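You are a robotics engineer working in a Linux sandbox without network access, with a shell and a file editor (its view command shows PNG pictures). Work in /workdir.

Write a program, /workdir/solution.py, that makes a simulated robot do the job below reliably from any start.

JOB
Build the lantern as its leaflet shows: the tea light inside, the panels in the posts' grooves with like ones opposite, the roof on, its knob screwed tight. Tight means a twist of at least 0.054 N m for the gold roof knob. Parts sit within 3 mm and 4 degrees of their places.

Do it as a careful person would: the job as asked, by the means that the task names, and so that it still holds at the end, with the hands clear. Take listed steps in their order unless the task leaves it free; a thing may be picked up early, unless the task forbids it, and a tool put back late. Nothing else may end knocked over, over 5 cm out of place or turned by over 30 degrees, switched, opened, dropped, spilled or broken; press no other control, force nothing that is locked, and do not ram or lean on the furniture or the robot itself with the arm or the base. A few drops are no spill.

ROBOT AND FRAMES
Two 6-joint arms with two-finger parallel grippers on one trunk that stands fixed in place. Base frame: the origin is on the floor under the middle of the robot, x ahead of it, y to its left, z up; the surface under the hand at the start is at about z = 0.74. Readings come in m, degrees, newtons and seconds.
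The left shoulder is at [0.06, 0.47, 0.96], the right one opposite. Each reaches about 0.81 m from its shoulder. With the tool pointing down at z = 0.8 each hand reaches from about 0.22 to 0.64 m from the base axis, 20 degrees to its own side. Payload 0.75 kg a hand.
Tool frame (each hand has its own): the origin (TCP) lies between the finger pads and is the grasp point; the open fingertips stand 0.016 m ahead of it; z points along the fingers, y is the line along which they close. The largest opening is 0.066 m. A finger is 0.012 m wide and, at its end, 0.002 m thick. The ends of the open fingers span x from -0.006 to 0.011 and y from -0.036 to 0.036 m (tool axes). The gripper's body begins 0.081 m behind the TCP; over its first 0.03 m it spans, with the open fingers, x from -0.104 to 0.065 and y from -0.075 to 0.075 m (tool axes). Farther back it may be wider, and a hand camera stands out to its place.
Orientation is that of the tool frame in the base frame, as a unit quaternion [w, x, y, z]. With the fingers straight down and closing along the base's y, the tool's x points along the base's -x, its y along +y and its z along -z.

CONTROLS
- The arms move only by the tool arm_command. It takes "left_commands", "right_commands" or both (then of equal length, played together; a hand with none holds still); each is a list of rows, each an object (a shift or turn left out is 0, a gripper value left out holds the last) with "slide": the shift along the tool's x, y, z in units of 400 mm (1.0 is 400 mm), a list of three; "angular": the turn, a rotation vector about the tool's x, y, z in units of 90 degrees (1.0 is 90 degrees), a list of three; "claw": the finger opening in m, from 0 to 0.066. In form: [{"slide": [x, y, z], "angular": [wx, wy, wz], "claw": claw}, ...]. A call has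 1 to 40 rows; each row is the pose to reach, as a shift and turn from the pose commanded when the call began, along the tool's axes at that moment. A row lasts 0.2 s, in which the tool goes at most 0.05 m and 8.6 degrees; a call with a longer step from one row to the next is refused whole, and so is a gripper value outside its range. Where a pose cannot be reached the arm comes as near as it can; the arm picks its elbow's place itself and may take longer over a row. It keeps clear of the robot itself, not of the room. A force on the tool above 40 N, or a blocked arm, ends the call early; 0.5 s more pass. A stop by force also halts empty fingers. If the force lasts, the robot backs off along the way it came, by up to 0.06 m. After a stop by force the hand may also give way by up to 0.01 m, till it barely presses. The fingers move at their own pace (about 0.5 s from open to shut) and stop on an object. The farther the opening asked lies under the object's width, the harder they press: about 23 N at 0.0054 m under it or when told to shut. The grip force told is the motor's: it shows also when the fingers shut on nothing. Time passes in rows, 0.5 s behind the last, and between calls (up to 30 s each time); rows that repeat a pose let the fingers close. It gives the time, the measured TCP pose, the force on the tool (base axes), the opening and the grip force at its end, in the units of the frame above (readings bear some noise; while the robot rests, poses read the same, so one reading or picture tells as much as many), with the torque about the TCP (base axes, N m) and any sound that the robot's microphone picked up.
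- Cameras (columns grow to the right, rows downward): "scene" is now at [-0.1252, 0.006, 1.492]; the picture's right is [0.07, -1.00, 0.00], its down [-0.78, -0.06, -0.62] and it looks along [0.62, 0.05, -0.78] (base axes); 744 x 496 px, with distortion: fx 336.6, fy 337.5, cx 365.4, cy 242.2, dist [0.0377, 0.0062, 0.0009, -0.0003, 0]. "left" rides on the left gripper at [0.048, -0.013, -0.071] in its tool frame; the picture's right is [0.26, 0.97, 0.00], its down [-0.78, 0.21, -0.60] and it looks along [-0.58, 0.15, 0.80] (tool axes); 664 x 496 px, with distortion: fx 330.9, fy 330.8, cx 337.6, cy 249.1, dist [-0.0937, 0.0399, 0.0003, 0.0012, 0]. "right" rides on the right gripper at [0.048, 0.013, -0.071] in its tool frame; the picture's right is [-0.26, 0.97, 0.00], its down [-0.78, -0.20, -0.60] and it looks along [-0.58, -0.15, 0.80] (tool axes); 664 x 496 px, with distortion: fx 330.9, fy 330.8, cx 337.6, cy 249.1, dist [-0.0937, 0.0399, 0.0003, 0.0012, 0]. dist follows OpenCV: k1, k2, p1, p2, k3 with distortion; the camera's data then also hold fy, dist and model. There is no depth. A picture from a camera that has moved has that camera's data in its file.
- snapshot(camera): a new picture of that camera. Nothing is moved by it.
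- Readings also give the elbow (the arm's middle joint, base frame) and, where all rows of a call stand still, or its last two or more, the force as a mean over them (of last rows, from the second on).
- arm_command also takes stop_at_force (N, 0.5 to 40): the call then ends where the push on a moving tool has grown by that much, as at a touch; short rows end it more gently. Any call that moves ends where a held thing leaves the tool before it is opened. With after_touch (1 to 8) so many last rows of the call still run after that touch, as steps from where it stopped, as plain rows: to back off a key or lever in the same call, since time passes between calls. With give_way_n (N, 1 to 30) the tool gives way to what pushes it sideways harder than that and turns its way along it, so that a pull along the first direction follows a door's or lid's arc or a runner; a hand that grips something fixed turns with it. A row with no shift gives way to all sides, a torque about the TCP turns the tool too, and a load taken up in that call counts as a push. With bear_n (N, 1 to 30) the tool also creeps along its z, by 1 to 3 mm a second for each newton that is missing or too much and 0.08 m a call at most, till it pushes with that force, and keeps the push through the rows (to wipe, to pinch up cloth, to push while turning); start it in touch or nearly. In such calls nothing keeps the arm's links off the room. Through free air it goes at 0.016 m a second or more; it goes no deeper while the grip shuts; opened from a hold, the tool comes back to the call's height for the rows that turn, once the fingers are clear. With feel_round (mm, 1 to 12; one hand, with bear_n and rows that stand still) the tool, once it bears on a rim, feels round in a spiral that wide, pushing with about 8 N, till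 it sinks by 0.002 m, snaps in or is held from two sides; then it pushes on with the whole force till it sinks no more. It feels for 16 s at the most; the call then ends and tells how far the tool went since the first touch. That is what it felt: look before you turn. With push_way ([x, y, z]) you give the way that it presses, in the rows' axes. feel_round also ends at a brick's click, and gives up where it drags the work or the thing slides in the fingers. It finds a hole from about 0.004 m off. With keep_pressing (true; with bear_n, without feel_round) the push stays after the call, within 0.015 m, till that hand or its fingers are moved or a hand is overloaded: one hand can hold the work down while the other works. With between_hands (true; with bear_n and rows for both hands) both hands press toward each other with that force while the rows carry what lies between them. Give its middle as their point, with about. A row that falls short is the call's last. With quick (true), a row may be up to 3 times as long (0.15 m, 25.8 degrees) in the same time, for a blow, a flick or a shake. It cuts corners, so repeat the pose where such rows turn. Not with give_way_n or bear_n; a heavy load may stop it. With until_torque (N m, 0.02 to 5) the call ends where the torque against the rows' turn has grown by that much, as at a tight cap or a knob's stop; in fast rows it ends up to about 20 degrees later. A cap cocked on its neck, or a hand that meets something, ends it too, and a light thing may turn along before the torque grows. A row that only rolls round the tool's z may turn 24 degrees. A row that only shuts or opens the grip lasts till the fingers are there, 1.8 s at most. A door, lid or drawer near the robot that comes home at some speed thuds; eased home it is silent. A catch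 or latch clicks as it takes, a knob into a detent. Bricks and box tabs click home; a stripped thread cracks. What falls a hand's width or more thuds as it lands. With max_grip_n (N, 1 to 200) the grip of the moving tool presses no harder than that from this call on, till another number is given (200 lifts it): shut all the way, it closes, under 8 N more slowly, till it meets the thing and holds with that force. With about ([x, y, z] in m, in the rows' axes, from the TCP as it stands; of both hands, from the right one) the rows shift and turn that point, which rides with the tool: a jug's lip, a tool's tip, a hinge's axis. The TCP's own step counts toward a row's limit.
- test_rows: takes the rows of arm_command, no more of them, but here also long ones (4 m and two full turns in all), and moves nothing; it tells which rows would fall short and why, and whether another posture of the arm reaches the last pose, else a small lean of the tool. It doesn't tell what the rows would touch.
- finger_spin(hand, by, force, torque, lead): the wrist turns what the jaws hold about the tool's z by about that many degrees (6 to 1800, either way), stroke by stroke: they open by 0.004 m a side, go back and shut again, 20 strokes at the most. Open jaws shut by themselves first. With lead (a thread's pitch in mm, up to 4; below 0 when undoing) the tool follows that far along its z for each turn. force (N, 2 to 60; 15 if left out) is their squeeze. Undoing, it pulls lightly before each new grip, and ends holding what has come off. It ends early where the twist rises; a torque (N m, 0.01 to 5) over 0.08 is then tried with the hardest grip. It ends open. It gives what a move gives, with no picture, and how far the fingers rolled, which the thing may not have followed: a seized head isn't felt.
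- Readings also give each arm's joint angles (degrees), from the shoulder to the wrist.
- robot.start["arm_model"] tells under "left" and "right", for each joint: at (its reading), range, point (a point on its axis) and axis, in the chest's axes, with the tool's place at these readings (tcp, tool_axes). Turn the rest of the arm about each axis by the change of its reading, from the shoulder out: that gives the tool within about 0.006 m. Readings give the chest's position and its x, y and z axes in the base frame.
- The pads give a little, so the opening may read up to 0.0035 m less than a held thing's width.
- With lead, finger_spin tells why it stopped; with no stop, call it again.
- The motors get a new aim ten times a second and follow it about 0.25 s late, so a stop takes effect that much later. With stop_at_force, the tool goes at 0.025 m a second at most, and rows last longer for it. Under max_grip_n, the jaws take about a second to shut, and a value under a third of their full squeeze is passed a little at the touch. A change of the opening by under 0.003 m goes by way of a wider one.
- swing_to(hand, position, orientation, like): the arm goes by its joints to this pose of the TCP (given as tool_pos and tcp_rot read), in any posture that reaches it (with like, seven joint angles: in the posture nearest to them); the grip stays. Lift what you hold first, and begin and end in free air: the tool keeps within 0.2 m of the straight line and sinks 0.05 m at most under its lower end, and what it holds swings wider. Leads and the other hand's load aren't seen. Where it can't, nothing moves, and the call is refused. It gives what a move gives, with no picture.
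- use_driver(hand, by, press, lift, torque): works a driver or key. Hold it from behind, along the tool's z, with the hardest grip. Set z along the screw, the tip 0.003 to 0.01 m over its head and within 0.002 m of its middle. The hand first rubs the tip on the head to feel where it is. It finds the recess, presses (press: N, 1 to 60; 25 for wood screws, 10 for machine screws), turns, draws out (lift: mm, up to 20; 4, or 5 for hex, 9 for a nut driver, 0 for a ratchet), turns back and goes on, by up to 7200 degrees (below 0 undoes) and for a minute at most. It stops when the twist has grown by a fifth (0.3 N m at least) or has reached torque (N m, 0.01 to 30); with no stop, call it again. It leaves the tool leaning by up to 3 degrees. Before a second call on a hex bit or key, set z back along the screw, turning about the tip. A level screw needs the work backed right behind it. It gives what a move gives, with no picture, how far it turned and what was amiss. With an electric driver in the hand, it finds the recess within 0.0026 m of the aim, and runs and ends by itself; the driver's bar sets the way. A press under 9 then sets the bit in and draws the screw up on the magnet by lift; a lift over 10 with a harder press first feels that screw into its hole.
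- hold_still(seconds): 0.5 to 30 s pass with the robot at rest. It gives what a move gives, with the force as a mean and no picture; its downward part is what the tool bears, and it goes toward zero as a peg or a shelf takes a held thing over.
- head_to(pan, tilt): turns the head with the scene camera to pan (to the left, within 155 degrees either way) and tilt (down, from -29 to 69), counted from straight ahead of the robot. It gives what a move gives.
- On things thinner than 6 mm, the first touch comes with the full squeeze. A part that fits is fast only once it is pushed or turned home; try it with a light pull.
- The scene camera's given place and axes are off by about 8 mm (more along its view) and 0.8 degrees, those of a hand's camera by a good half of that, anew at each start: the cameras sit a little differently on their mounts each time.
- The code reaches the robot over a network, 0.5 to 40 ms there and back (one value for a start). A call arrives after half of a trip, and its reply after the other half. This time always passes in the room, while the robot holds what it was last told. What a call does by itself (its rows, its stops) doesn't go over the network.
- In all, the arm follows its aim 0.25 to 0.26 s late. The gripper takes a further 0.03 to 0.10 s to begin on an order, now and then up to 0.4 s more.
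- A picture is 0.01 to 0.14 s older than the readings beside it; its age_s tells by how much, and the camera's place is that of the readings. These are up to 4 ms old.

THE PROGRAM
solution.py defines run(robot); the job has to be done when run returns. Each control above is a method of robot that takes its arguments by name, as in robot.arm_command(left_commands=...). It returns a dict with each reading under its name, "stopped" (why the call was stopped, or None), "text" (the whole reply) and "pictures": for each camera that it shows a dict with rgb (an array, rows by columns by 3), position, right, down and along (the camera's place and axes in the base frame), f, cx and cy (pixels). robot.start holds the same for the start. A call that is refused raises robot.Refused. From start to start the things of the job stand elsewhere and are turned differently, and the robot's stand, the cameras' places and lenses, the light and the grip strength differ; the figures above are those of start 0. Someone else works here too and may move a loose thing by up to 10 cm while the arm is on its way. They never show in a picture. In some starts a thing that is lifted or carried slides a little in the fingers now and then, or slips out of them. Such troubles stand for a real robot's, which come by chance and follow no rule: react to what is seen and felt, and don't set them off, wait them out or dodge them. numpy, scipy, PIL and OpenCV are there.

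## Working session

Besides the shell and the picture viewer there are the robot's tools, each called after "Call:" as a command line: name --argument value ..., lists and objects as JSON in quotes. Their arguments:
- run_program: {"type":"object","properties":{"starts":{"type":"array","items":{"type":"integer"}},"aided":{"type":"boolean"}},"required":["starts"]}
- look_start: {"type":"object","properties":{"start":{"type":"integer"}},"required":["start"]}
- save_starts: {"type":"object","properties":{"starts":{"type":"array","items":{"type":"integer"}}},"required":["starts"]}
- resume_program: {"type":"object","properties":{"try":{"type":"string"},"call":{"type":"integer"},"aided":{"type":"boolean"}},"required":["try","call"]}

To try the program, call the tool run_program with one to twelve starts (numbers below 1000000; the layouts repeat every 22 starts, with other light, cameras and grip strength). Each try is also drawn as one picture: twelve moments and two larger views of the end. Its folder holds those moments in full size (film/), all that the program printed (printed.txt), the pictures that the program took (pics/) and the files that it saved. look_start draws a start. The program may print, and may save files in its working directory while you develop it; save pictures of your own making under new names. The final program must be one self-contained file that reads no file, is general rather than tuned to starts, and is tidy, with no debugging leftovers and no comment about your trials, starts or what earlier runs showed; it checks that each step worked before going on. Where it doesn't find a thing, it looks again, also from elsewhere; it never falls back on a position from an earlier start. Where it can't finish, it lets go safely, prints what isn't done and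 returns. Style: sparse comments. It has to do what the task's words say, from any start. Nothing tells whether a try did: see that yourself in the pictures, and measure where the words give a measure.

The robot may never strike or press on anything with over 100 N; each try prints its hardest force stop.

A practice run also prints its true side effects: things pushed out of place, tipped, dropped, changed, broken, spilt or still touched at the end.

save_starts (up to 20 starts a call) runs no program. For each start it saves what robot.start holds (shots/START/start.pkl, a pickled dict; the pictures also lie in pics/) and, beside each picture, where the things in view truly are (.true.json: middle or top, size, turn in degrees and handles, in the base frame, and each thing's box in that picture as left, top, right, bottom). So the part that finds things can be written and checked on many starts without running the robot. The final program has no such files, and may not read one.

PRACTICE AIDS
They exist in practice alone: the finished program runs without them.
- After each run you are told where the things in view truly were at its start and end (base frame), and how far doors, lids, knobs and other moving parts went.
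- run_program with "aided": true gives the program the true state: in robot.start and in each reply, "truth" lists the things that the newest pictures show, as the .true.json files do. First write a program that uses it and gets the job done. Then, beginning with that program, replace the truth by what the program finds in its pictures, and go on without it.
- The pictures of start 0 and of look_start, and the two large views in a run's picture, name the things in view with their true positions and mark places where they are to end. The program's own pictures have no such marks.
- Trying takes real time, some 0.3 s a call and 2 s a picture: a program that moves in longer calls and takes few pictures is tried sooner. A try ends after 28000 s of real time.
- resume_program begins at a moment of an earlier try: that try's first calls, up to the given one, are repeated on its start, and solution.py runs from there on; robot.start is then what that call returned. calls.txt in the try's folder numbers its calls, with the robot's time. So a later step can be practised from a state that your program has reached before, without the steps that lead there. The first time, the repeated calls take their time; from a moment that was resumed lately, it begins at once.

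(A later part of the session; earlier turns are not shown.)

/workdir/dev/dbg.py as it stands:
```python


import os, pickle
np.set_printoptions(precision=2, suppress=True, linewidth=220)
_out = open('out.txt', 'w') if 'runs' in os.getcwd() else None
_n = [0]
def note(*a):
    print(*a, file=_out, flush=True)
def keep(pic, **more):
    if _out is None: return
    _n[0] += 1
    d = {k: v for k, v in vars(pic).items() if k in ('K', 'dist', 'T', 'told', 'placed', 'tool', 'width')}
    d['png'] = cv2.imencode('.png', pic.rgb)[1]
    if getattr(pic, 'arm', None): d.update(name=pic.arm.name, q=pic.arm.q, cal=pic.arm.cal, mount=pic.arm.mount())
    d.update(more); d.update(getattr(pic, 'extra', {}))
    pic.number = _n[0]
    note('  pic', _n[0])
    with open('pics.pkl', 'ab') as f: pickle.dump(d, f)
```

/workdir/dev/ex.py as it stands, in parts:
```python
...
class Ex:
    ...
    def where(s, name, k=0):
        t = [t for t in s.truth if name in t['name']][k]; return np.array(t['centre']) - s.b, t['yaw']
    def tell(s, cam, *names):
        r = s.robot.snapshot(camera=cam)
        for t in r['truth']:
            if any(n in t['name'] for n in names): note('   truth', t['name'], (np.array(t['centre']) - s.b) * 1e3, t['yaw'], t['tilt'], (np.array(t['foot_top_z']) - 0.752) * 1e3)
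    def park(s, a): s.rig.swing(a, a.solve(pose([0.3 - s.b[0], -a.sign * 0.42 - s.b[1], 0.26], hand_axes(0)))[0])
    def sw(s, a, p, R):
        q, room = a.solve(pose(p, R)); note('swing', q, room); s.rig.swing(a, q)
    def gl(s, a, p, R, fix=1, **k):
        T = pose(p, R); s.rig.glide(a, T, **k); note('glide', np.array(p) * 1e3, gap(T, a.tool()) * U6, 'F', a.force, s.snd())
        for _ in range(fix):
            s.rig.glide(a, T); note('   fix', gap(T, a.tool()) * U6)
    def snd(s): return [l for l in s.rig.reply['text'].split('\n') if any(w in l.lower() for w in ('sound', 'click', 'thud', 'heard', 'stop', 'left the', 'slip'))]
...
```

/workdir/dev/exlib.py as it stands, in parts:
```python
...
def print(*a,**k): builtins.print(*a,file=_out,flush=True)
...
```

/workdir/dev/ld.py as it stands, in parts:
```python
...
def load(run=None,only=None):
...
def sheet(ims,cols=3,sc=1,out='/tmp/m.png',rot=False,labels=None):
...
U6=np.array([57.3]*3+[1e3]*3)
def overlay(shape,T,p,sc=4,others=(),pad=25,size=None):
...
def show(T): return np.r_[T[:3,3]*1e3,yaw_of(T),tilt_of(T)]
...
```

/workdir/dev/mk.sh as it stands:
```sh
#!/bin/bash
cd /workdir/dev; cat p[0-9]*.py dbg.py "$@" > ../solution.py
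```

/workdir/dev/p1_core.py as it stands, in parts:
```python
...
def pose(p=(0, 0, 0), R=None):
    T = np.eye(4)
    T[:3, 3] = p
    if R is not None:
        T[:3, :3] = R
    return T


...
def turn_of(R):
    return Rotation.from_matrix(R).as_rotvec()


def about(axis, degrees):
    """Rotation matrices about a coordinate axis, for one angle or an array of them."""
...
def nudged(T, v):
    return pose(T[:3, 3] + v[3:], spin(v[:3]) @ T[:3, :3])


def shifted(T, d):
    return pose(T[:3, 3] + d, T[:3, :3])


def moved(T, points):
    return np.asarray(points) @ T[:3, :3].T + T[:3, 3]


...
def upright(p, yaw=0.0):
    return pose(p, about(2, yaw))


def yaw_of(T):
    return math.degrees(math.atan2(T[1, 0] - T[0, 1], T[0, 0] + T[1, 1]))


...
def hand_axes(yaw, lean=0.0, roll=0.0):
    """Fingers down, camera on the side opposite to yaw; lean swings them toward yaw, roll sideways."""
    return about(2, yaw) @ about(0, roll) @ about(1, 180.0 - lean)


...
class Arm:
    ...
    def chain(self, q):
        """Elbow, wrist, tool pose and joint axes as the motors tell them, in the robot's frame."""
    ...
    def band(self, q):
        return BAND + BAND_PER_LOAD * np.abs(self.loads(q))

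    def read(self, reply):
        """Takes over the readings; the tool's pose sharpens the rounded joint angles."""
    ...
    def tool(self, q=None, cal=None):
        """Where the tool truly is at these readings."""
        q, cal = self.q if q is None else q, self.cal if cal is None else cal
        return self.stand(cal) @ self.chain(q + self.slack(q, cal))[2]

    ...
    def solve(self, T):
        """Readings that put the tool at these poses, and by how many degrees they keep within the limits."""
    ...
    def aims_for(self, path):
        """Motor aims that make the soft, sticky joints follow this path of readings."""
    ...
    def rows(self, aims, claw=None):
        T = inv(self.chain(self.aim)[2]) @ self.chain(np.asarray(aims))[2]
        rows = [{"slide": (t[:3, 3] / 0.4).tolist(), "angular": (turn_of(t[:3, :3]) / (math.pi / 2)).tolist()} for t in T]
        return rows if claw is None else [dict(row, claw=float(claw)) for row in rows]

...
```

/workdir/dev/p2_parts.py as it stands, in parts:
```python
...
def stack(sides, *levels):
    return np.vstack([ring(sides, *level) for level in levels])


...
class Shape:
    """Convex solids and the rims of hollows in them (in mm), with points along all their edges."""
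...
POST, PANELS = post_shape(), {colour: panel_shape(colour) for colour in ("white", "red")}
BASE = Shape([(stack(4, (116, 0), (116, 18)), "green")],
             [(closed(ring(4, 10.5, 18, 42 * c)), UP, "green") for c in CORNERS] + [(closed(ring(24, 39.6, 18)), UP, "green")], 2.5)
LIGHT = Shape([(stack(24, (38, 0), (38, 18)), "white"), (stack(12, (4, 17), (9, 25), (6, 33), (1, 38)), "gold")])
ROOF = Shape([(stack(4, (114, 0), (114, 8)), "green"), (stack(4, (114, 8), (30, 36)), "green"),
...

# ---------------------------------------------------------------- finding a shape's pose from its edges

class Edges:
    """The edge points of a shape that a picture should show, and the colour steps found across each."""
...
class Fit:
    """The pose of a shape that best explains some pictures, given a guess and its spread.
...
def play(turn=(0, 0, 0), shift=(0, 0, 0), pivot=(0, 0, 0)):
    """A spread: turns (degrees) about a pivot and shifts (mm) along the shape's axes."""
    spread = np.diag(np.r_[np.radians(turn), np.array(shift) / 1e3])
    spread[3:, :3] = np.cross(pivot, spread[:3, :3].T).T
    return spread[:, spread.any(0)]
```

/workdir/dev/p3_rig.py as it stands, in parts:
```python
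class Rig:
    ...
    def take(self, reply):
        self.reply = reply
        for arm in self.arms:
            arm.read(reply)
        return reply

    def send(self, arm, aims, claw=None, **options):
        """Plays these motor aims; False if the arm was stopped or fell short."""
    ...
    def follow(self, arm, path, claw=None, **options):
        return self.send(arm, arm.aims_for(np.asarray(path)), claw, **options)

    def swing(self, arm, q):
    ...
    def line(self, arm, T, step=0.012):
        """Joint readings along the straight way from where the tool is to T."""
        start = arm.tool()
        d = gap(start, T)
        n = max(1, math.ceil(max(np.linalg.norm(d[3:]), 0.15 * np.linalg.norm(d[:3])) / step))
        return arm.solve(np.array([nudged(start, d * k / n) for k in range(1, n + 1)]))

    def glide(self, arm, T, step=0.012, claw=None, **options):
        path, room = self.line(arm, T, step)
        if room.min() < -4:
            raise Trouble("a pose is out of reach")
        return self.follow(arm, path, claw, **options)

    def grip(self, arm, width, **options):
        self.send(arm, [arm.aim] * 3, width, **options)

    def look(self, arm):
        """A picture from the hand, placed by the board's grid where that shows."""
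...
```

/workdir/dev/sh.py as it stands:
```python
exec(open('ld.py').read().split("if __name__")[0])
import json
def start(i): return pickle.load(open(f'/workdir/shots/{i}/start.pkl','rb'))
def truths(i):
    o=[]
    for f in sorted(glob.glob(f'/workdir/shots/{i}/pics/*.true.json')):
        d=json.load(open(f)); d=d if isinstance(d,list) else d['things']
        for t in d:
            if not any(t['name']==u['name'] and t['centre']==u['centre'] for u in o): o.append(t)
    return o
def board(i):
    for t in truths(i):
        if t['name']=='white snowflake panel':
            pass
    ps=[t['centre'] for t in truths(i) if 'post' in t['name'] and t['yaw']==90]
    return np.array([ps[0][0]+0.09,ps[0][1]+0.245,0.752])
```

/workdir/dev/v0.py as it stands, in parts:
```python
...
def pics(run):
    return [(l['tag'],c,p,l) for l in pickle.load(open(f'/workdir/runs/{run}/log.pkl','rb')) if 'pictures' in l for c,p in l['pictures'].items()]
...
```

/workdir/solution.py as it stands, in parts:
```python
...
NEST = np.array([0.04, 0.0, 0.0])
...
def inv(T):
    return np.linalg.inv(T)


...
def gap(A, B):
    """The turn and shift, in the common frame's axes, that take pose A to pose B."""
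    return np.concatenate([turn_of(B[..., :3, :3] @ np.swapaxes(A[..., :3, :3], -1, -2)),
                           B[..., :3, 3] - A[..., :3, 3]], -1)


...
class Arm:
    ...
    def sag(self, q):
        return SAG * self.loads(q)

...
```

View /tmp/m.png

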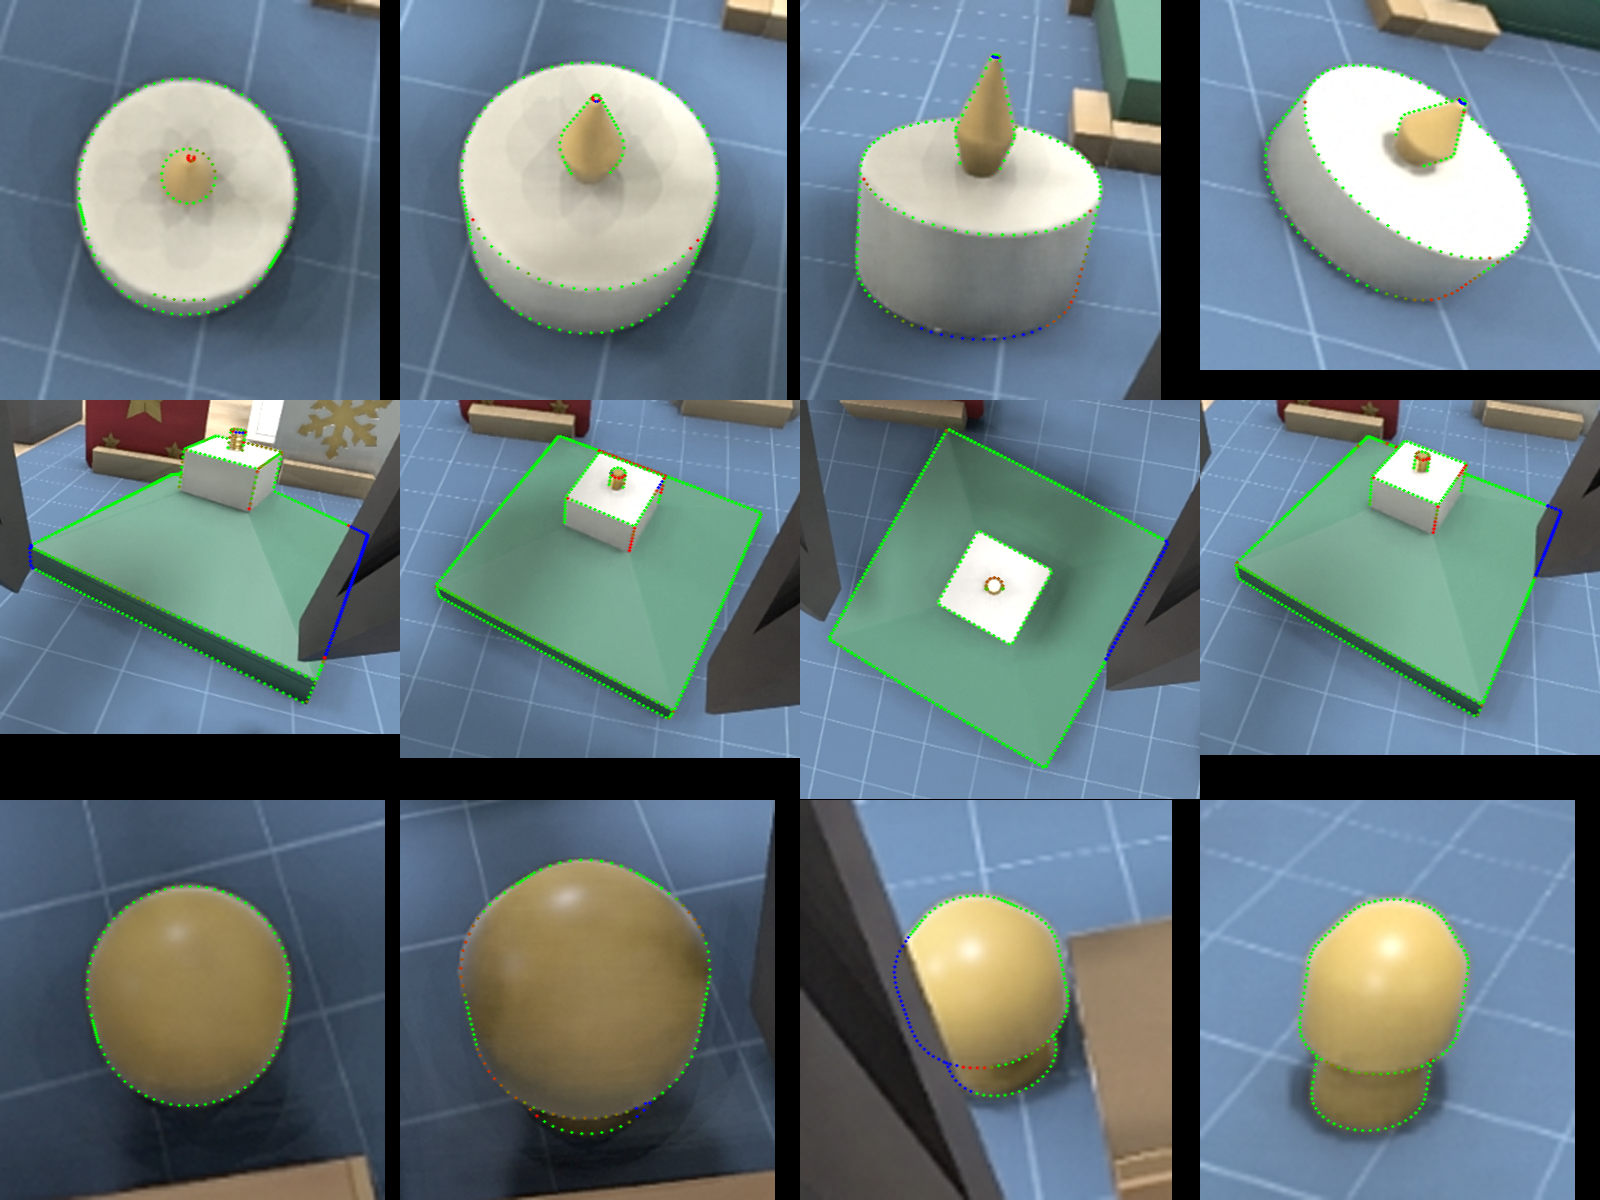

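```bash
cd /workdir/dev; python3 - <<'EOF'
s=open('p2_parts.py').read()
a=s.index("LIGHT = Shape"); b=s.index("\n\n# ---------------------------------------------------------------- finding")
s=s[:a]+'''LIGHT = Shape([(stack(24, (37.8, 0), (37.8, 19.2)), "white"), (stack(12, (5, 18), (9, 25.7), (1, 38)), "gold")])
ROOF = Shape([(stack(4, (113.8, 0), (113.8, 10)), "green"), (stack(4, (113.8, 10), (28, 34)), "green"),
              (stack(4, (29.8, 32), (29.8, 50.5)), "white"), (stack(12, (5.5, 48), (5.5, 58.5)), "gold")], step=3)
KNOB = Shape([(stack(24, (17.8, 0), (17.8, 14)), "gold"),
              (stack(24, (24.8, 11.8), (24.8, 22), (16, 28), (4, 30.3)), "gold")], step=1)
'''+s[b:]
open('p2_parts.py','w').write(s)
EOF
cat > t.py <<'EOF'
exec(open('ld.py').read().split("if __name__")[0])
import time
ims=[]
def go(name,shape,T,sp,pics,im=True,others=()):
    t=time.time(); f=Fit(shape,T,sp,pics,others); print(name,show(f.T),'sup %.2f seen %.0f'%(f.support,f.seen),np.linalg.norm(f.spread,axis=1)*U6,'%.2fs'%(time.time()-t))
    if im:
        for p in pics[:3]: ims.append(overlay(shape,f.T,p,size=400,others=others))
    return f
P=load('010')
f=go('rack',POST,pose([-0.09,-0.145,0.001]),play((1,1,2),(.5,.5,.3)),[P[11],P[12]],0)
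H=inv(P[13].tool)@f.T
sp=play((1,2,1),(1.5,1.5,1),(0,0,0.1))
for i in (13,14,15,17):
    f=go('own %d'%i,POST,P[i].tool@H,sp,[P[i]]); h=inv(P[i].tool)@f.T; print('    in hand foot',h[:3,3]*1e3,'grip',moved(h,[0,0,0.1])*1e3,turn_of(h[:3,:3]@about(1,180))*57.3)
f=go('both',POST,P[17].tool@H,sp,[P[17],P[18]]); h=inv(P[17].tool)@f.T; print('    in hand foot',h[:3,3]*1e3,'grip',moved(h,[0,0,0.1])*1e3,turn_of(h[:3,:3]@about(1,180))*57.3)
for i in (15,16,17,18): go('base %d'%i,BASE,pose(NEST),play((0,0,.5),(1,1,0)),[P[i]],0,[(POST,f.T)])
P=load('011')
f=go('stand',PANELS['white'],pose([0.1,-0.15,0.0]),play((.5,1,1),(.5,1.5,.3)),[P[30],P[31]])
H=inv(P[32].tool)@f.T
sp=play((2,1,1),(1.5,1.5,1),(0,0,0.088))
for i in (32,33,37):
    f=go('own %d'%i,PANELS['white'],P[i].tool@H,sp,[P[i]]); h=inv(P[i].tool)@f.T; print('    in hand foot',h[:3,3]*1e3,'grip',moved(h,[0,0,0.088])*1e3,turn_of(h[:3,:3]@about(2,-90)@about(0,180))*57.3)
sheet(ims,4,1)
EOF
python3 t.py
```

```text
rack [ -90.12 -145.11    1.2    -0.27    0.09] sup 0.83 seen 506 [0.04 0.08 0.16 0.13 0.07 0.14] 0.73s
own 13 [ -89.95 -145.34    1.16   -0.35    0.27] sup 0.77 seen 285 [0.06 0.1  0.22 0.16 0.09 0.21] 0.09s
    in hand foot [-0.38 -0.64 98.36] grip [-0.3  -0.24 -1.64] [ 0.23 -0.05  0.53]
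own 14 [ -3.88 -41.98  51.15  -0.01   0.26] sup 0.92 seen 273 [0.05 0.09 0.22 0.12 0.08 0.21] 0.08s
    in hand foot [-0.97  0.32 98.21] grip [-0.31 -0.14 -1.78] [-0.27 -0.38 -0.03]
own 15 [ -0.26 -41.77  22.03  -0.06   0.52] sup 0.93 seen 271 [0.05 0.09 0.22 0.12 0.08 0.22] 0.07s
    in hand foot [-0.95  0.22 98.08] grip [-0.25 -0.17 -1.91] [-0.22 -0.4   0.01]
own 17 [ -1.04 -41.04  17.7    0.28   0.14] sup 0.94 seen 275 [0.05 0.09 0.21 0.12 0.08 0.21] 0.06s
    in hand foot [-0.1  -0.51 97.46] grip [-0.27  0.14 -2.54] [0.37 0.1  0.01]
both [ -1.13 -41.02  17.87   0.25   0.12] sup 0.88 seen 375 [0.05 0.08 0.2  0.1  0.08 0.14] 0.35s
    in hand foot [-0.   -0.49 97.29] grip [-0.13  0.18 -2.71] [0.38 0.07 0.04]
base 15 [40.16 -0.05  0.   -0.03  0.  ] sup 0.84 seen 204 [0.   0.   0.08 0.05 0.07 0.  ] 0.04s
base 16 [39.93  0.12  0.   -0.04  0.  ] sup 0.89 seen 305 [0.   0.   0.11 0.09 0.08 0.  ] 0.04s
base 17 [40.18 -0.03  0.   -0.07  0.  ] sup 0.84 seen 199 [0.   0.   0.08 0.05 0.07 0.  ] 0.05s
base 18 [39.97  0.2   0.   -0.06  0.  ] sup 0.89 seen 309 [0.   0.   0.11 0.09 0.08 0.  ] 0.05s
stand [ 100.65 -149.87   -0.01   -0.14    1.83] sup 0.94 seen 299 [0.14 0.04 0.05 0.06 0.18 0.2 ] 0.10s
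own 32 [ 101.36 -149.21    0.43    0.02    1.2 ] sup 0.92 seen 91 [0.16 0.06 0.09 0.09 0.23 0.3 ] 0.05s
    in hand foot [ 0.86 -1.67 90.39] grip [1.33 0.08 2.41] [ 1.14 -0.31  0.08]
own 33 [-60.8  -21.07 159.18 -89.87   0.65] sup 0.95 seen 101 [0.14 0.06 0.09 0.07 0.19 0.33] 0.05s
    in hand foot [ 1.46 -0.15 90.14] grip [1.27 0.27 2.14] [0.28 0.12 0.07]
own 37 [  99.27 -148.77   23.37   -0.35    0.07] sup 0.94 seen 105 [0.15 0.07 0.09 0.08 0.2  0.77] 0.05s
    in hand foot [ 1.57 -0.4  91.51] grip [ 1.28 -0.04  3.51] [0.23 0.19 0.08]
```

View /tmp/m.png

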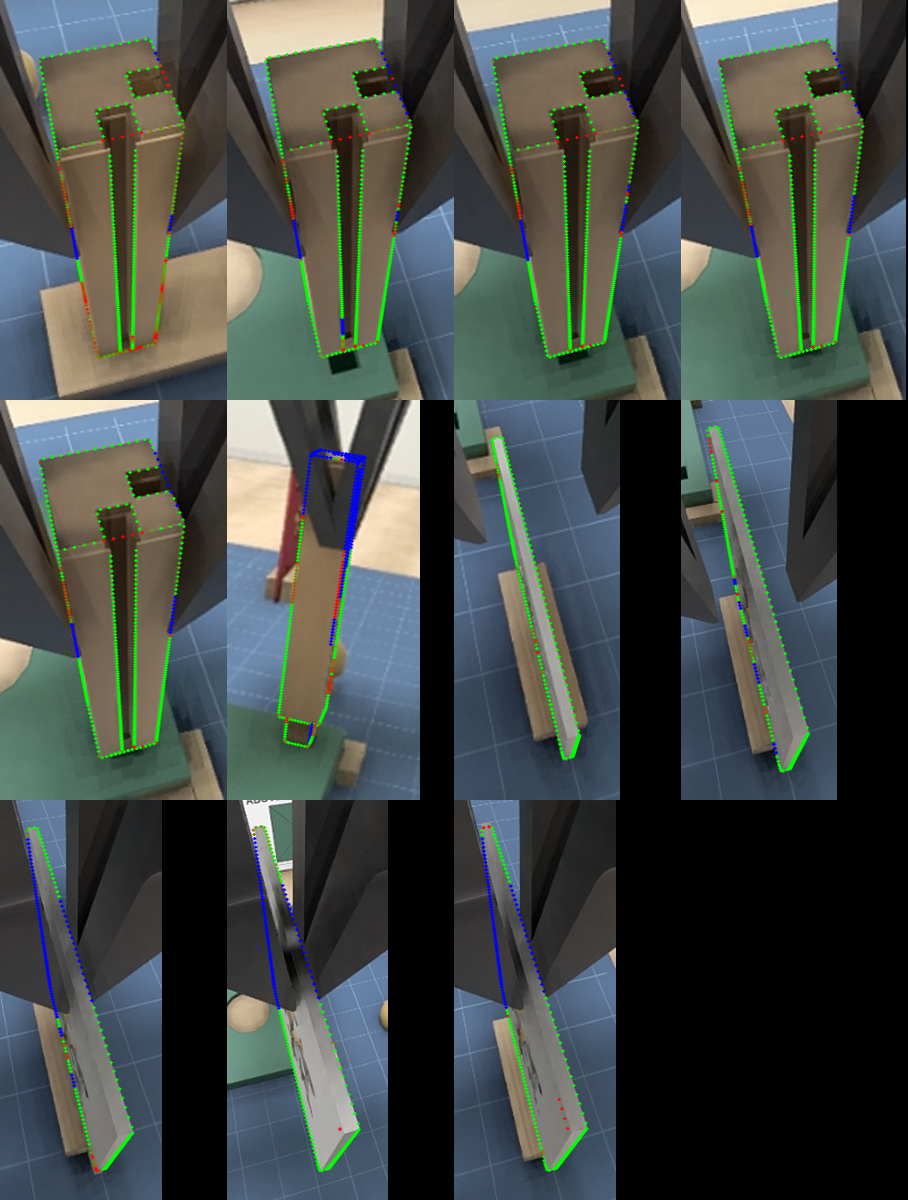

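```bash
cd /workdir/dev; cat > e9.py <<'EOF'


def run(robot):
    e = Ex(robot); rig, L, Rr = e.rig, e.L, e.R
    # A: small steps
    e.sw(Rr, [-0.06, -0.07, 0.2], hand_axes(0, 10))
    rng = np.random.default_rng(1); log = []; a = Rr
    way = np.ones(6)
    for k in range(60):
        way = np.where(rng.random(6) < 0.35, -way, way)
        aim = a.q - a.sag(a.q) + way * (a.band(a.q) + rng.uniform(-0.1, 0.3, 6))
        q0 = a.q
        rig.send(a, [aim]); q1 = a.q
        rig.send(a, [aim]); log.append((q0, aim, q1, a.q, a.sag(a.q), a.band(a.q), a.force, a.torque))
    pickle.dump(log, open('fr.pkl', 'wb'))
    e.park(Rr)
    # B: knob
    a = L; P, _ = e.where('knob'); P[2] = 0.026; R = hand_axes(0); P[0] += 0.002
    e.sw(a, P + [0, 0, 0.16], R); rig.grip(a, 0.045)
    e.gl(a, P + [0, 0, 0.05], R, fix=0); p = rig.look(a)
    f = Fit(KNOB, pose([P[0], P[1], 0]), play(shift=(3, 3, 0)), [p]); note('knob', f.T[:3, 3] * 1e3, f.support)
    P[:2] = f.T[:2, 3] + [0.002, 0]
    e.gl(a, P, R, step=0.006); rig.grip(a, 0); H = inv(a.tool()) @ f.T
    e.gl(a, P + [0, 0, 0.1], R, fix=0)
    Q, yaw = e.where('roof'); Q[2] = 0
    e.gl(a, Q + [0, 0, 0.12], R, fix=0, step=0.03); p = rig.look(a)
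    f = Fit(KNOB, a.tool() @ H, play((3, 3, 0), (1.5, 1.5, 1), (0, 0, 0.017)), [p]); H = inv(a.tool()) @ f.T; note('held', H, f.support)
    r = Fit(ROOF, upright(Q, yaw), play((0, 0, 2), (2, 2, 0)), [p], [(KNOB, f.T)]); note('roof', r.T[:3, 3] * 1e3, r.support)
    def at(z): return shifted(pose(r.T[:3, 3], f.T[:3, :3] if 0 else about(2, yaw_of(f.T))), [0, 0, z]) @ inv(H)
    def foot(): return (a.tool() @ H)[:3, 3] * 1e3 - r.T[:3, 3] * 1e3
    rig.glide(a, at(0.066), 0.008); rig.look(a)
    for k in range(6):
        rig.glide(a, at(0.062)); note('foot', foot())
        if np.linalg.norm(foot()[:2]) < 0.5: break
    for k in range(3):
        rig.follow(a, [a.q + [0, 0.3, 0, 0, 0, 0], a.q + [0, 0.6, 0, 0, 0, 0]]) if k == 0 else rig.send(a, [a.aim + [0, 0.4, 0, 0, 0, 0]] * 2)
        note('dip', foot(), a.force, e.snd())
    rig.look(a); e.tell('left', 'knob', 'roof')
    for k, (by, kw) in enumerate([(180, {}), (720, {}), (1800, {}), (1800, {})]):
        rep = rig.take(robot.finger_spin(hand='left', by=by, lead=1.0, force=15, **kw))
        note([l for l in rep['text'].split('\n') if not l.startswith(('right', 'chest', 'head', 'left_'))], rep['stopped'], foot(), a.q, a.force)
        rig.look(a); e.tell('left', 'knob', 'roof')
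    T = shifted(a.tool(), [0, 0, 0.03]); rig.swing(a, a.solve(T)[0]); rig.look(a)
    e.gl(a, T[:3, 3] + [0, 0, 0.1], T[:3, :3], fix=0)
    e.park(L)
    # C: squeeze and slide the board
    def both(targets, n, claw=None):
        cmd = {}
        for a, T in zip((L, Rr), targets):
            T0 = a.goal; d = gap(T0, T); a.goal = T
            path = a.solve(np.array([nudged(T0, d * k / n) for k in range(1, n + 1)]))[0]
            q = a.q; a.q = a.solve(T0)[0]; aims = a.aims_for(path); a.q = q
            cmd[a.name + '_commands'] = a.rows(aims, claw); a.aim = aims[-1]
        rig.take(robot.arm_command(**cmd))
        note('both', *[x for a in (L, Rr) for x in (a.goal[:3, 3] * 1e3, a.tool()[:3, 3] * 1e3, a.force)], e.snd())
    for a in (L, Rr):
        g = -a.sign; R = hand_axes(0, 0, -g * 30); tip = np.array([-0.02, g * 0.375, -0.008]); T = pose(tip - R @ [0.002, 0, 0.016], R)
        note(R[:, 2])
        e.sw(a, T[:3, 3] + [0, 0, 0.15], R); rig.grip(a, 0)
        e.gl(a, T[:3, 3] + [0, 0, 0.03], R, fix=0); rig.look(a); e.gl(a, T[:3, 3], R); a.goal = T
    for k in range(3):
        both([shifted(a.goal, [0, a.sign * 0.012, 0]) for a in (L, Rr)], 4); e.tell('scene', 'board')
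    rig.look(L); rig.look(Rr)
    for k in range(4):
        both([shifted(a.goal, [-0.025, -0.02, 0]) for a in (L, Rr)], 6); e.tell('scene', 'board')
    for k in range(4):
        both([shifted(a.goal, [0.025, 0.02, 0]) for a in (L, Rr)], 6); e.tell('scene', 'board')
    both([shifted(a.goal, [0, -a.sign * 0.036, 0]) for a in (L, Rr)], 6)
    both([shifted(a.goal, [0, 0, 0.15]) for a in (L, Rr)], 8)
EOF
./mk.sh ex.py e9.py
```

```text
(no output)
```

Call:
run_program --starts '[0]' --aided true

```text
start 0: the program ran to its end; ended at 412 s after 221 calls; force stops 2, the hardest at 40 N; side effects: none; picture: runs/013_start0/film.png
truly, at the start (base frame, m): battery tea light middle [0.46, -0.081, 0.771], turned 3.0 degrees; grooved corner post middle [0.41, -0.125, 0.809], turned 0.0 degrees; grooved corner post middle [0.41, -0.175, 0.809], turned 0.0 degrees; grooved corner post middle [0.41, -0.225, 0.809], turned 90.0 degrees; grooved corner post middle [0.41, -0.275, 0.809], turned -90.0 degrees; white snowflake panel middle [0.599, 0.17, 0.8], turned -90.0 degrees; red star panel middle [0.559, -0.25, 0.8], turned -90.0 degrees; white snowflake panel middle [0.599, -0.13, 0.8], turned -90.0 degrees; red star panel middle [0.559, 0.29, 0.8], turned -90.0 degrees; lantern roof middle [0.403, 0.241, 0.781], turned -149.0 degrees; gold roof knob middle [0.356, 0.063, 0.767], turned -175.0 degrees; blue project board middle [0.5, 0.02, 0.754], turned -90.0 degrees; lantern base middle [0.54, 0.02, 0.761], turned -90.0 degrees
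truly, at the end (base frame, m): battery tea light middle [0.419, -0.12, 0.771], turned 5.0 degrees; grooved corner post middle [0.371, -0.166, 0.809], turned 2.0 degrees; grooved corner post middle [0.373, -0.216, 0.809], turned 2.0 degrees; grooved corner post middle [0.374, -0.266, 0.809], turned 92.0 degrees; grooved corner post middle [0.376, -0.316, 0.809], turned -88.0 degrees; white snowflake panel middle [0.549, 0.134, 0.8], turned -88.0 degrees; red star panel middle [0.522, -0.286, 0.8], turned -88.0 degrees; white snowflake panel middle [0.558, -0.165, 0.8], turned -88.0 degrees; red star panel middle [0.505, 0.252, 0.8], turned -88.0 degrees; lantern roof middle [0.319, 0.194, 0.781], turned -154.0 degrees; gold roof knob middle [0.319, 0.194, 0.821], turned -3.0 degrees; address label middle [0.626, 0.46, 0.815], turned -90.0 degrees; red mailer right inner wall middle [0.46, 0.522, 0.741], turned to 0.0 degrees (shut 90.0, open 0.0); red mailer right wall top middle [0.46, 0.554, 0.741], turned to 0.0 degrees (shut 90.0, open 0.0); red mailer right outer wall middle [0.46, 0.587, 0.741], turned to -0.0 degrees (shut 90.0, open 0.0); label feeder middle [0.666, 0.46, 0.777], turned -90.0 degrees
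truly, parts that move: red mailer right inner wall turns from 90 (shut) to 0 (open) degrees: 0 at the start, 0 to 0 on the way, 0 at the end; red mailer right front ear turns from 90 (shut) to 0 (open) degrees: -0 at the start, -0 to -0 on the way, -0 at the end; red mailer right wall top turns from 90 (shut) to 0 (open) degrees: 0 at the start, 0 to 0 on the way, 0 at the end; red mailer right outer wall turns from 90 (shut) to 0 (open) degrees: -0 at the start, -0 to -0 on the way, -0 at the end
```

```bash
cd /workdir/runs; cat $(ls -td */ | head -1)out.txt | grep -v "fix\|  pic\|^swing" | cut -c1-420
```

```text
look left miss [-1.12  0.82 -0.59  2.15  2.63  3.4 ]
look left miss [ 0.05  0.04  0.01 -0.73 -1.61  0.32]
look left miss [ 0.1   0.09  0.03 -0.38 -0.24 -0.19]
look left miss [-0.03  0.13  0.02  1.03  0.01 -0.09]
look left miss [ 0.03 -0.19 -0.08 -0.51  0.01  0.08]
look right miss [-1.56  0.27 -1.08  3.17 -1.98  3.03]
look right miss [0.21 0.54 0.05 1.53 3.   0.18]
look right miss [-0.03 -0.12 -0.08 -0.42 -1.27  0.03]
look right miss [-0.04  0.02 -0.    2.02  0.43  0.16]
look right miss [-0.14 -0.16  0.19 -0.8   0.73 -0.38]
glide [-142.   43.   76.] [-0.13 -0.07  0.12 -0.26  0.29  0.48] F [ 1.3 -1.6  2.6] []
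look left miss [ 0.06 -0.13 -0.05 -0.42  0.27 -0.3 ]
knob [-144.02   43.      0.  ] 1.0
glide [-142.02   43.     26.  ] [ 0.07  0.08 -0.39 -0.49  1.27 -2.14] F [-0.2 -0.3  2. ] []
glide [-142.02   43.    126.  ] [ 0.29  0.06 -0.47  1.33  2.47 -1.66] F [ 0.   0.4 -3.9] []
glide [-97. 221. 120.] [-0.06 -0.25 -0.06  0.59  0.27 -0.13] F [ 7.5 -4.4 -1.6] []
look left miss [-0.12 -0.01 -0.01  0.1   0.28 -0.17]
held [[-1.   -0.    0.01 -0.  ]
 [-0.    1.    0.    0.  ]
 [-0.01  0.   -1.    0.03]
 [ 0.    0.    0.    1.  ]] 0.6660943405225711
roof [-96.99 221.11   0.  ] 0.9074451914250607
look left miss [ 0.01 -0.03  0.04  0.29  0.33 -0.2 ]
foot [-1.05  0.44 60.02]
foot [ 1.17 -0.3  61.64]
foot [ 1.47 -0.28 63.17]
foot [-0.55  1.95 61.45]
foot [-1.14  0.91 60.53]
foot [ 1.26 -0.   62.23]
dip [ 1.55 -0.43 59.19] [-2.4  2.6  1.3] []
dip [ 1.32 -0.18 57.43] [-6.7  5.8  5.6] []
dip [ 1.42 -0.28 57.4 ] [-2.   3.   8.5] []
look left miss [ 0.01  0.02 -0.06 -0.36 -0.07  0.16]
   truth lantern roof [-96. 221.  30.] -148.0 0 [ 0. 60.]
   truth gold roof knob [-96. 221.  73.] -175.0 0 [57. 88.]
['time_s: 154.6', 'fingers rolled: 180.0', 'strokes: 2'] None [ 0.17 -1.55 53.71] [  34.25   24.05  102.43   -1.27   54.64 -144.95] [-0.6  0.4  1.4]
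look left miss [-0.09 -0.02  0.01  0.15  0.63 -0.06]
   truth lantern roof [-96. 220.  29.] -149.0 0 [ 0. 59.]
   truth gold roof knob [-96. 220.  72.] 7.0 0 [57. 88.]
['time_s: 229.4', 'fingers rolled: 550.0', 'strokes: 4'] None [-8.25 -0.41 56.05] [  35.24   23.15  103.47   -2.2    55.32 -153.48] [ 5.8 -3.3 -1.3]
look left miss [-0.04 -0.02  0.01 -0.03  0.32  0.1 ]
   truth lantern roof [-99. 218.  29.] -151.0 0 [ 0. 59.]
   truth gold roof knob [-99. 218.  71.] -179.0 0 [55. 86.]
['time_s: 291.4', 'fingers rolled: 360.0', 'strokes: 3'] None [-15.44  -0.49  47.79] [  36.34   23.62  104.74   -3.3    54.22 -152.  ] [ 3.4 -2.  -0.8]
look left miss [ 0.01  0.05  0.01  0.03 -0.04 -0.21]
   truth lantern roof [-103.  218.   29.] -156.0 0 [ 0. 59.]
   truth gold roof knob [-103.  218.   70.] -177.0 0 [54. 85.]
['time_s: 368.9', 'fingers rolled: 181.0', 'strokes: 3', 'stopped: the grip shut on nothing'] the grip shut on nothing [-7.57 -8.49 39.45] [  36.52   25.39  103.56   -3.2    52.27 -150.31] [-3.1  1.3  0.9]
look left miss [-0.02  0.05  0.01  0.07  0.19  0.16]
   truth lantern roof [-133.  220.   29.] -156.0 0 [ 0. 59.]
   truth gold roof knob [-133.  220.   69.] -5.0 0 [54. 85.]
look left miss [-0.03  0.01 -0.    0.08  0.12 -0.29]
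glide [-104.49  212.15  195.38] [-0.15  0.2  -0.39 -2.07 -0.53  0.72] F [ 0.3  0.5 -4.7] []
[ 0.   -0.5  -0.87]
glide [-18.   383.    35.86] [ 0.02 -0.37  0.23  0.46  0.43  0.39] F [0.7 1.1 3.1] []
look left miss [0.2  0.01 0.01 0.27 0.49 0.72]
glide [-18.   383.     5.86] [-0.12 -0.15  0.23  0.16 -0.84 -0.56] F [-7.3 -0.4  3.2] []
[ 0.    0.5  -0.87]
glide [ -18.   -383.     35.86] [ 0.02 -0.16 -0.12 -0.34 -0.88  0.46] F [1.6 0.3 2.9] []
look right miss [ 0.09  0.15 -0.16  1.    0.7   0.94]
glide [ -18.   -383.      5.86] [ 0.18  0.02  0.15 -0.8  -0.34 -0.18] F [-5.8 -1.7  1.8] []
both [-18.   371.     5.86] [-17.89 370.19   6.6 ] [ 7.9  0.3 -3.7] [ -18.   -371.      5.86] [ -17.3  -370.59    4.95] [-5.8 -0.7  3. ] []
both [-18.   359.     5.86] [-16.51 368.92   5.72] [ 5.9  9.4 -3.4] [ -18.   -359.      5.86] [ -14.92 -369.4     4.59] [-5.3 -8.8  3. ] []
both [-18.   347.     5.86] [-15.4  368.72   4.8 ] [ 2.3 18.6 -2.2] [ -18.   -347.      5.86] [ -13.7  -368.91    2.85] [ -8.  -18.7   4.3] []
look left miss [ 0.04  0.06 -0.06  0.05  0.21  0.32]
look right miss [ 0.    0.02  0.07  0.14 -0.13  0.02]
both [-43.   327.     5.86] [-33.69 356.27   6.47] [11.3 21.6 -6.1] [ -43.   -367.      5.86] [ -37.31 -381.25    3.09] [ 11.4 -12.3 -10.5] []
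both [-68.   307.     5.86] [-55.6  338.04   5.23] [11.1 25.  -4.1] [ -68.   -387.      5.86] [ -63.08 -399.81    3.2 ] [  9.3 -13.6  -6.6] []
both [-93.   287.     5.86] [-78.81 318.61   4.62] [10.6 26.3 -5. ] [ -93.   -407.      5.86] [ -88.44 -419.39    3.36] [  7.9 -15.8  -7.3] []
both [-118.    267.      5.86] [-102.31  297.8     3.9 ] [10.4 27.2 -5.2] [-118.   -427.      5.86] [-114.17 -440.17    3.29] [  8.1 -15.2 -13.9] []
both [-93.   287.     5.86] [-102.1   296.13    1.79] [1.2 1.6 8. ] [ -93.   -407.      5.86] [-110.71 -440.78    2.87] [ 1.5 -1.8  2.5] ['stops so far: 1, the hardest at 40 N', 'stopped in row 5 (right hand): the force on the tool passed its limit at 40 N (the readings are from after the stop); the commanded pose is now the measured one']
both [-68.   307.     5.86] [-78.23 315.8    6.4 ] [-5.7 -1.   3.1] [ -68.   -387.      5.86] [ -94.18 -435.55    3.13] [-14.8 -15.3   4.7] ['stops so far: 1, the hardest at 40 N']
both [-43.   327.     5.86] [-53.39 336.29   7.6 ] [-6.6  0.7  2.8] [ -43.   -367.      5.86] [ -65.08 -418.18    3.18] [-15.6 -17.8  12. ] ['stops so far: 1, the hardest at 40 N']
both [-18.   347.     5.86] [-38.07 348.35   7.4 ] [ 5.   0.3 -0.4] [ -18.   -347.      5.86] [ -49.28 -408.65    3.23] [1.  0.9 0. ] ['stops so far: 2, the hardest at 40 N', 'stopped in row 6 (right hand): the force on the tool passed its limit at 40 N (the readings are from after the stop); the commanded pose is now the measured one']
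both [-18.   383.     5.86] [-41.84 382.18   6.22] [-0.6 -0.6 -1.1] [ -18.   -383.      5.86] [ -52.93 -445.13    9.29] [ 2.6  0.1 -3.9] ['stops so far: 2, the hardest at 40 N']
both [-18.   383.   155.86] [-44.3  378.44 162.94] [-0.4  0.5 -4.2] [ -18.   -383.    155.86] [ -52.41 -440.45  159.98] [-0.7  0.4 -3.7] ['stops so far: 2, the hardest at 40 N']
```

```bash
cd /workdir/dev; cat > t.py <<'EOF'
import pickle,numpy as np,cv2
np.set_printoptions(precision=3,suppress=True,linewidth=200)
L=pickle.load(open('../runs/013_start0/fr.pkl','rb'))
q0,aim,q1,q2,sag,band=[np.array([l[i] for l in L]) for i in range(6)]
im=np.full((900,1500,3),255,np.uint8)
for j in range(6):
    ox,oy=(j%3)*500+250,(j//3)*450+225; sx=200 if j!=1 else 130; sy=350
    cv2.line(im,(ox-240,oy),(ox+240,oy),(0,0,0)); cv2.line(im,(ox,oy-210),(ox,oy+210),(0,0,0))
    for v in np.arange(-1.8,1.81,0.1):
        if abs(v*sx)<240: cv2.line(im,(int(ox+v*sx),oy-4),(int(ox+v*sx),oy+4),(0,0,0))
        if abs(v*sy)<210: cv2.line(im,(ox-4,int(oy-v*sy)),(ox+4,int(oy-v*sy)),(0,0,0))
    e=aim[:,j]+sag[:,j]-q0[:,j]
    for k in range(1,len(e)):
        rev=np.sign(e[k])!=np.sign(e[k-1])
        cv2.circle(im,(int(ox+e[k]*sx),int(oy-(q2[k,j]-q0[k,j])*sy)),3,(0,0,255) if rev else (255,0,0),-1)
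        cv2.circle(im,(int(ox+e[k]*sx),int(oy-(q1[k,j]-q0[k,j])*sy)),1,(0,150,0),-1)
    cv2.putText(im,'j%d band %.2f'%(j,band[0,j]),(ox-230,oy-190),0,0.6,(0,0,0))
cv2.imwrite('/tmp/m.png',im)
EOF
python3 t.py
```

```text
(no output)
```

View /tmp/m.png

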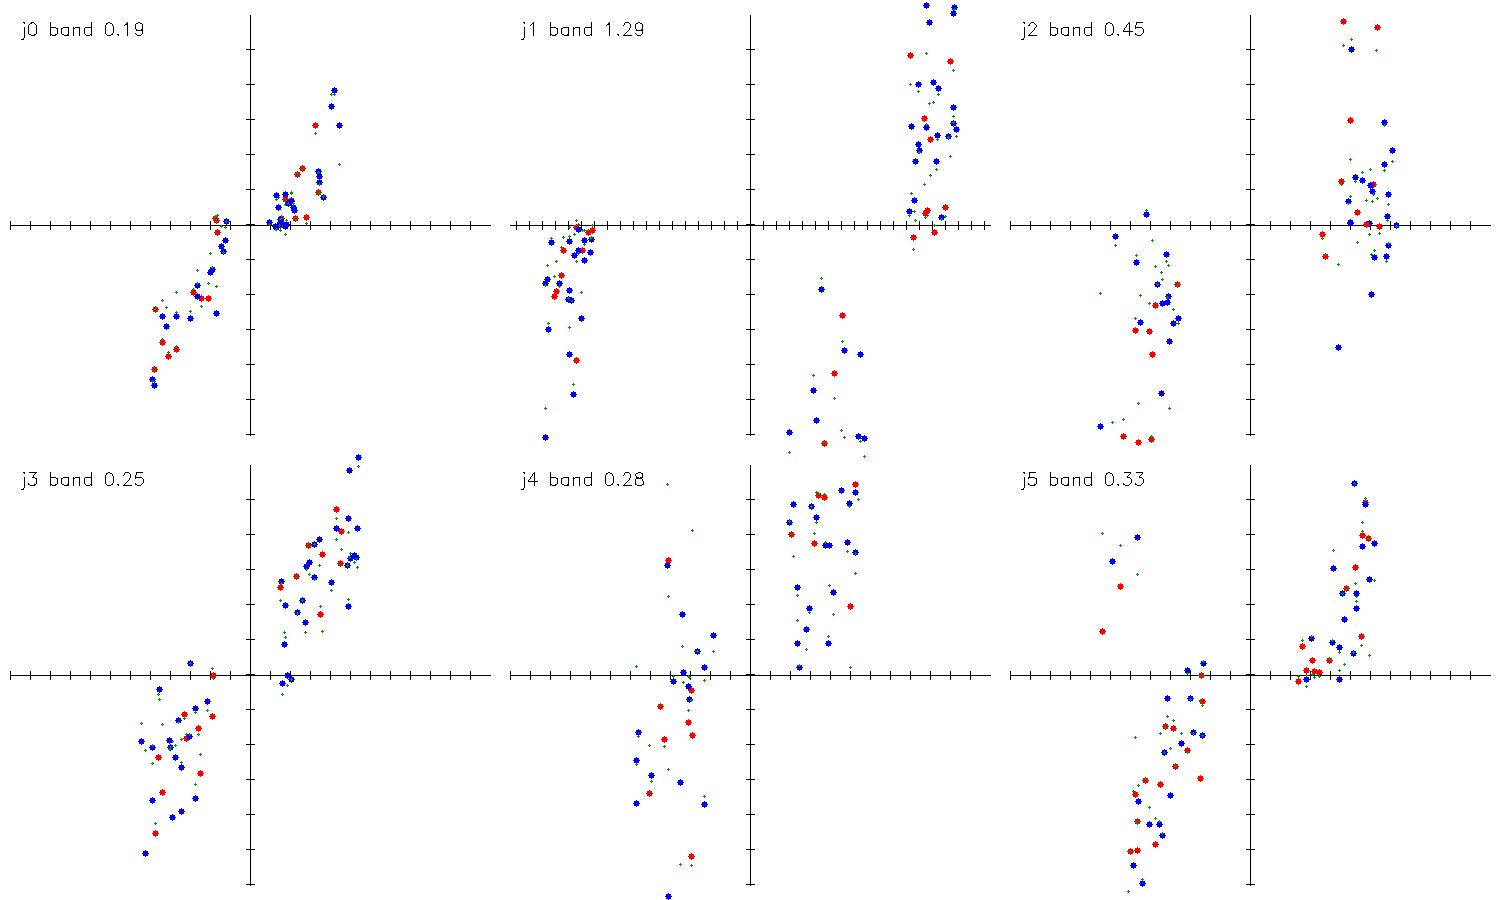

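```bash
cd /workdir/dev; cat > t.py <<'EOF'
exec(open('sh.py').read())
np.set_printoptions(precision=2,suppress=True,linewidth=220)
L=pickle.load(open('../runs/013_start0/fr.pkl','rb'))
q0,aim,q1,q2,sag,band,F,M=[np.array([l[i] for l in L]) for i in range(8)]
a=Arm('right',start(0))
tau=[]
for k in range(60):
    el,wr,T,ax=a.chain(q2[k]); org=[a.shoulder,a.shoulder,el,wr,wr,wr]
    tau.append([ax[j]@(M[k]+np.cross(T[:3,3]-org[j],F[k])) for j in range(6)])
tau=np.array(tau); e=aim+sag-q2
for j in range(6):
    A=np.c_[e[:,j],np.ones(60)]; c=np.linalg.lstsq(A,tau[:,j],rcond=None)[0]; print(j,c,'res',np.std(tau[:,j]-A@c),'std',tau[:,j].std())
for k in range(28): print('e0',(aim+sag-q0)[k,[1,2,4]],'move',(q2-q0)[k,[1,2,4]],'left',e[k,[1,2,4]],'tau',tau[k,[1,2,4]], 'second',(q2-q1)[k,[1,2,4]])
EOF
python3 t.py
```

```text
0 [-0.79  0.05] res 0.3024295628634414 std 0.319030929912057
1 [-0.21  0.38] res 1.1967613617474966 std 1.2217994971885615
2 [-1.58  0.49] res 1.972611961776843 std 2.071481205343206
3 [-0.22  0.  ] res 0.11150806370399118 std 0.11621316730866174
4 [-1.58 -0.33] res 1.6182247419845424 std 1.6668590842448971
5 [-0.06  0.01] res 0.02430988100641879 std 0.027949056537771445
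e0 [ 1.36 -0.57 -0.48] move [ 0.16 -0.31 -0.44] left [ 1.19 -0.26 -0.04] tau [1.16 3.09 2.49] second [ 0.09 -0.17  0.05]
e0 [1.3  0.65 0.37] move [ 0.4  -0.01  0.66] left [ 0.9   0.65 -0.29] tau [-0.94 -0.81 -0.21] second [ 0.02  0.02 -0.  ]
e0 [ 1.24  0.6  -0.43] move [ 0.28  0.   -0.19] left [ 0.96  0.6  -0.24] tau [-0.13  0.77  0.78] second [0.19 0.03 0.02]
e0 [ 1.3   0.69 -0.38] move [ 0.23  0.02 -0.02] left [ 1.07  0.66 -0.37] tau [-1.09 -0.54  0.07] second [ 0.02  0.01 -0.01]
e0 [1.22 0.69 0.53] move [0.04 0.09 0.55] left [ 1.18  0.6  -0.02] tau [-1.44 -1.56 -0.87] second [0.01 0.03 0.03]
e0 [-1.45  0.67  0.24] move [-0.15  0.17  0.25] left [-1.3   0.5  -0.01] tau [-0.91 -3.28 -2.88] second [-0.08  0.02  0.02]
e0 [-1.55  0.61  0.49] move [-0.3   0.1   0.38] left [-1.25  0.52  0.11] tau [-1.2  -3.39 -2.85] second [-0.02  0.03  0.02]
e0 [1.26 0.51 0.28] move [-0.04  0.5   0.13] left [1.29 0.01 0.15] tau [0.14 1.15 1.02] second [ 0.03 -0.03  0.06]
e0 [1.44 0.67 0.4 ] move [0.26 0.29 0.37] left [1.19 0.38 0.03] tau [-1.06 -0.24  0.25] second [0.01 0.01 0.12]
e0 [-1.24 -0.5  -0.45] move [-0.02 -0.3  -0.09] left [-1.22 -0.2  -0.35] tau [ 1.56  0.72 -0.05] second [-0.01 -0.08 -0.01]
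e0 [-1.27 -0.46 -0.3 ] move [-0.1  -0.17 -0.07] left [-1.17 -0.29 -0.24] tau [2.12 1.46 0.32] second [-0.05  0.   -0.06]
e0 [-1.39 -0.38 -0.26] move [-0.05 -0.28  0.07] left [-1.34 -0.1  -0.33] tau [1.99 1.21 0.07] second [-0.04 -0.04 -0.  ]
e0 [-1.36  0.47 -0.23] move [-0.48  0.58 -0.37] left [-0.87 -0.11  0.14] tau [-0.55 -3.14 -2.77] second [-0.03  0.07 -0.02]
e0 [-1.47 -0.56 -0.34] move [-0.17 -0.62  0.17] left [-1.3   0.06 -0.51] tau [2.34 1.53 0.21] second [ 0.01 -0.11  0.09]
e0 [-1.39 -0.36 -0.57] move [-0.19 -0.27 -0.37] left [-1.2  -0.09 -0.2 ] tau [ 0.15 -1.69 -1.75] second [-0.15  0.02 -0.39]
e0 [-1.3   0.69  0.5 ] move [-0.27  0.78  0.2 ] left [-1.03 -0.09  0.3 ] tau [-0.39 -2.24 -2.14] second [-0.07  0.06  0.17]
e0 [-1.27 -0.57  0.5 ] move [-0.04 -0.3   0.49] left [-1.23 -0.27  0.01] tau [ 1.91  0.88 -0.14] second [-0.03 -0.04  0.01]
e0 [-1.58 -0.57  0.39] move [-0.61 -0.11  0.09] left [-0.97 -0.46  0.3 ] tau [ 0.36 -1.32 -1.45] second [-0.08 -0.02 -0.02]
e0 [ 1.39 -0.41 -0.29] move [ 0.24 -0.2  -0.04] left [ 1.15 -0.2  -0.25] tau [1.78 3.53 2.56] second [ 0.1  -0.09  0.03]
e0 [-1.5   0.62 -0.56] move [-0.2   0.12 -0.16] left [-1.3   0.5  -0.39] tau [-0.13 -2.42 -2.35] second [-0.06  0.03  0.01]
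e0 [-1.22 -0.65  0.42] move [-0.04 -1.03  0.86] left [-1.18  0.39 -0.44] tau [1.72 1.56 0.59] second [-0.01 -0.12  0.07]
e0 [-1.35  0.54 -0.31] move [-0.09  0.04 -0.13] left [-1.26  0.5  -0.17] tau [-0.81 -2.82 -2.4 ] second [-0.06  0.08 -0.03]
e0 [ 1.34 -0.49 -0.35] move [ 0.3  -0.37 -0.31] left [ 1.04 -0.11 -0.04] tau [1.74 3.35 2.43] second [ 0.19 -0.33  0.23]
e0 [ 1.43  0.36 -0.49] move [ 0.18 -0.03 -0.29] left [ 1.25  0.39 -0.21] tau [-1.15 -0.67  0.02] second [0.02 0.01 0.02]
e0 [ 1.57 -0.49  0.21] move [ 0.62 -0.61  0.4 ] left [ 0.95  0.12 -0.19] tau [0.27 0.73 0.68] second [ 0.01 -0.01 -0.01]
e0 [ 1.38 -0.69  0.33] move [ 0.58 -0.96  0.73] left [ 0.8   0.28 -0.39] tau [1.29 3.2  2.58] second [ 0.23 -0.4   0.2 ]
e0 [-1.21 -0.44  0.57] move [-0.02 -0.22  0.68] left [-1.2  -0.21 -0.1 ] tau [2.31 1.48 0.18] second [-0.01 -0.07  0.05]
e0 [ 1.42 -0.67 -0.29] move [-0.02 -0.03 -0.52] left [ 1.44 -0.64  0.23] tau [1.37 2.87 2.18] second [-0.02  0.03  0.03]
```

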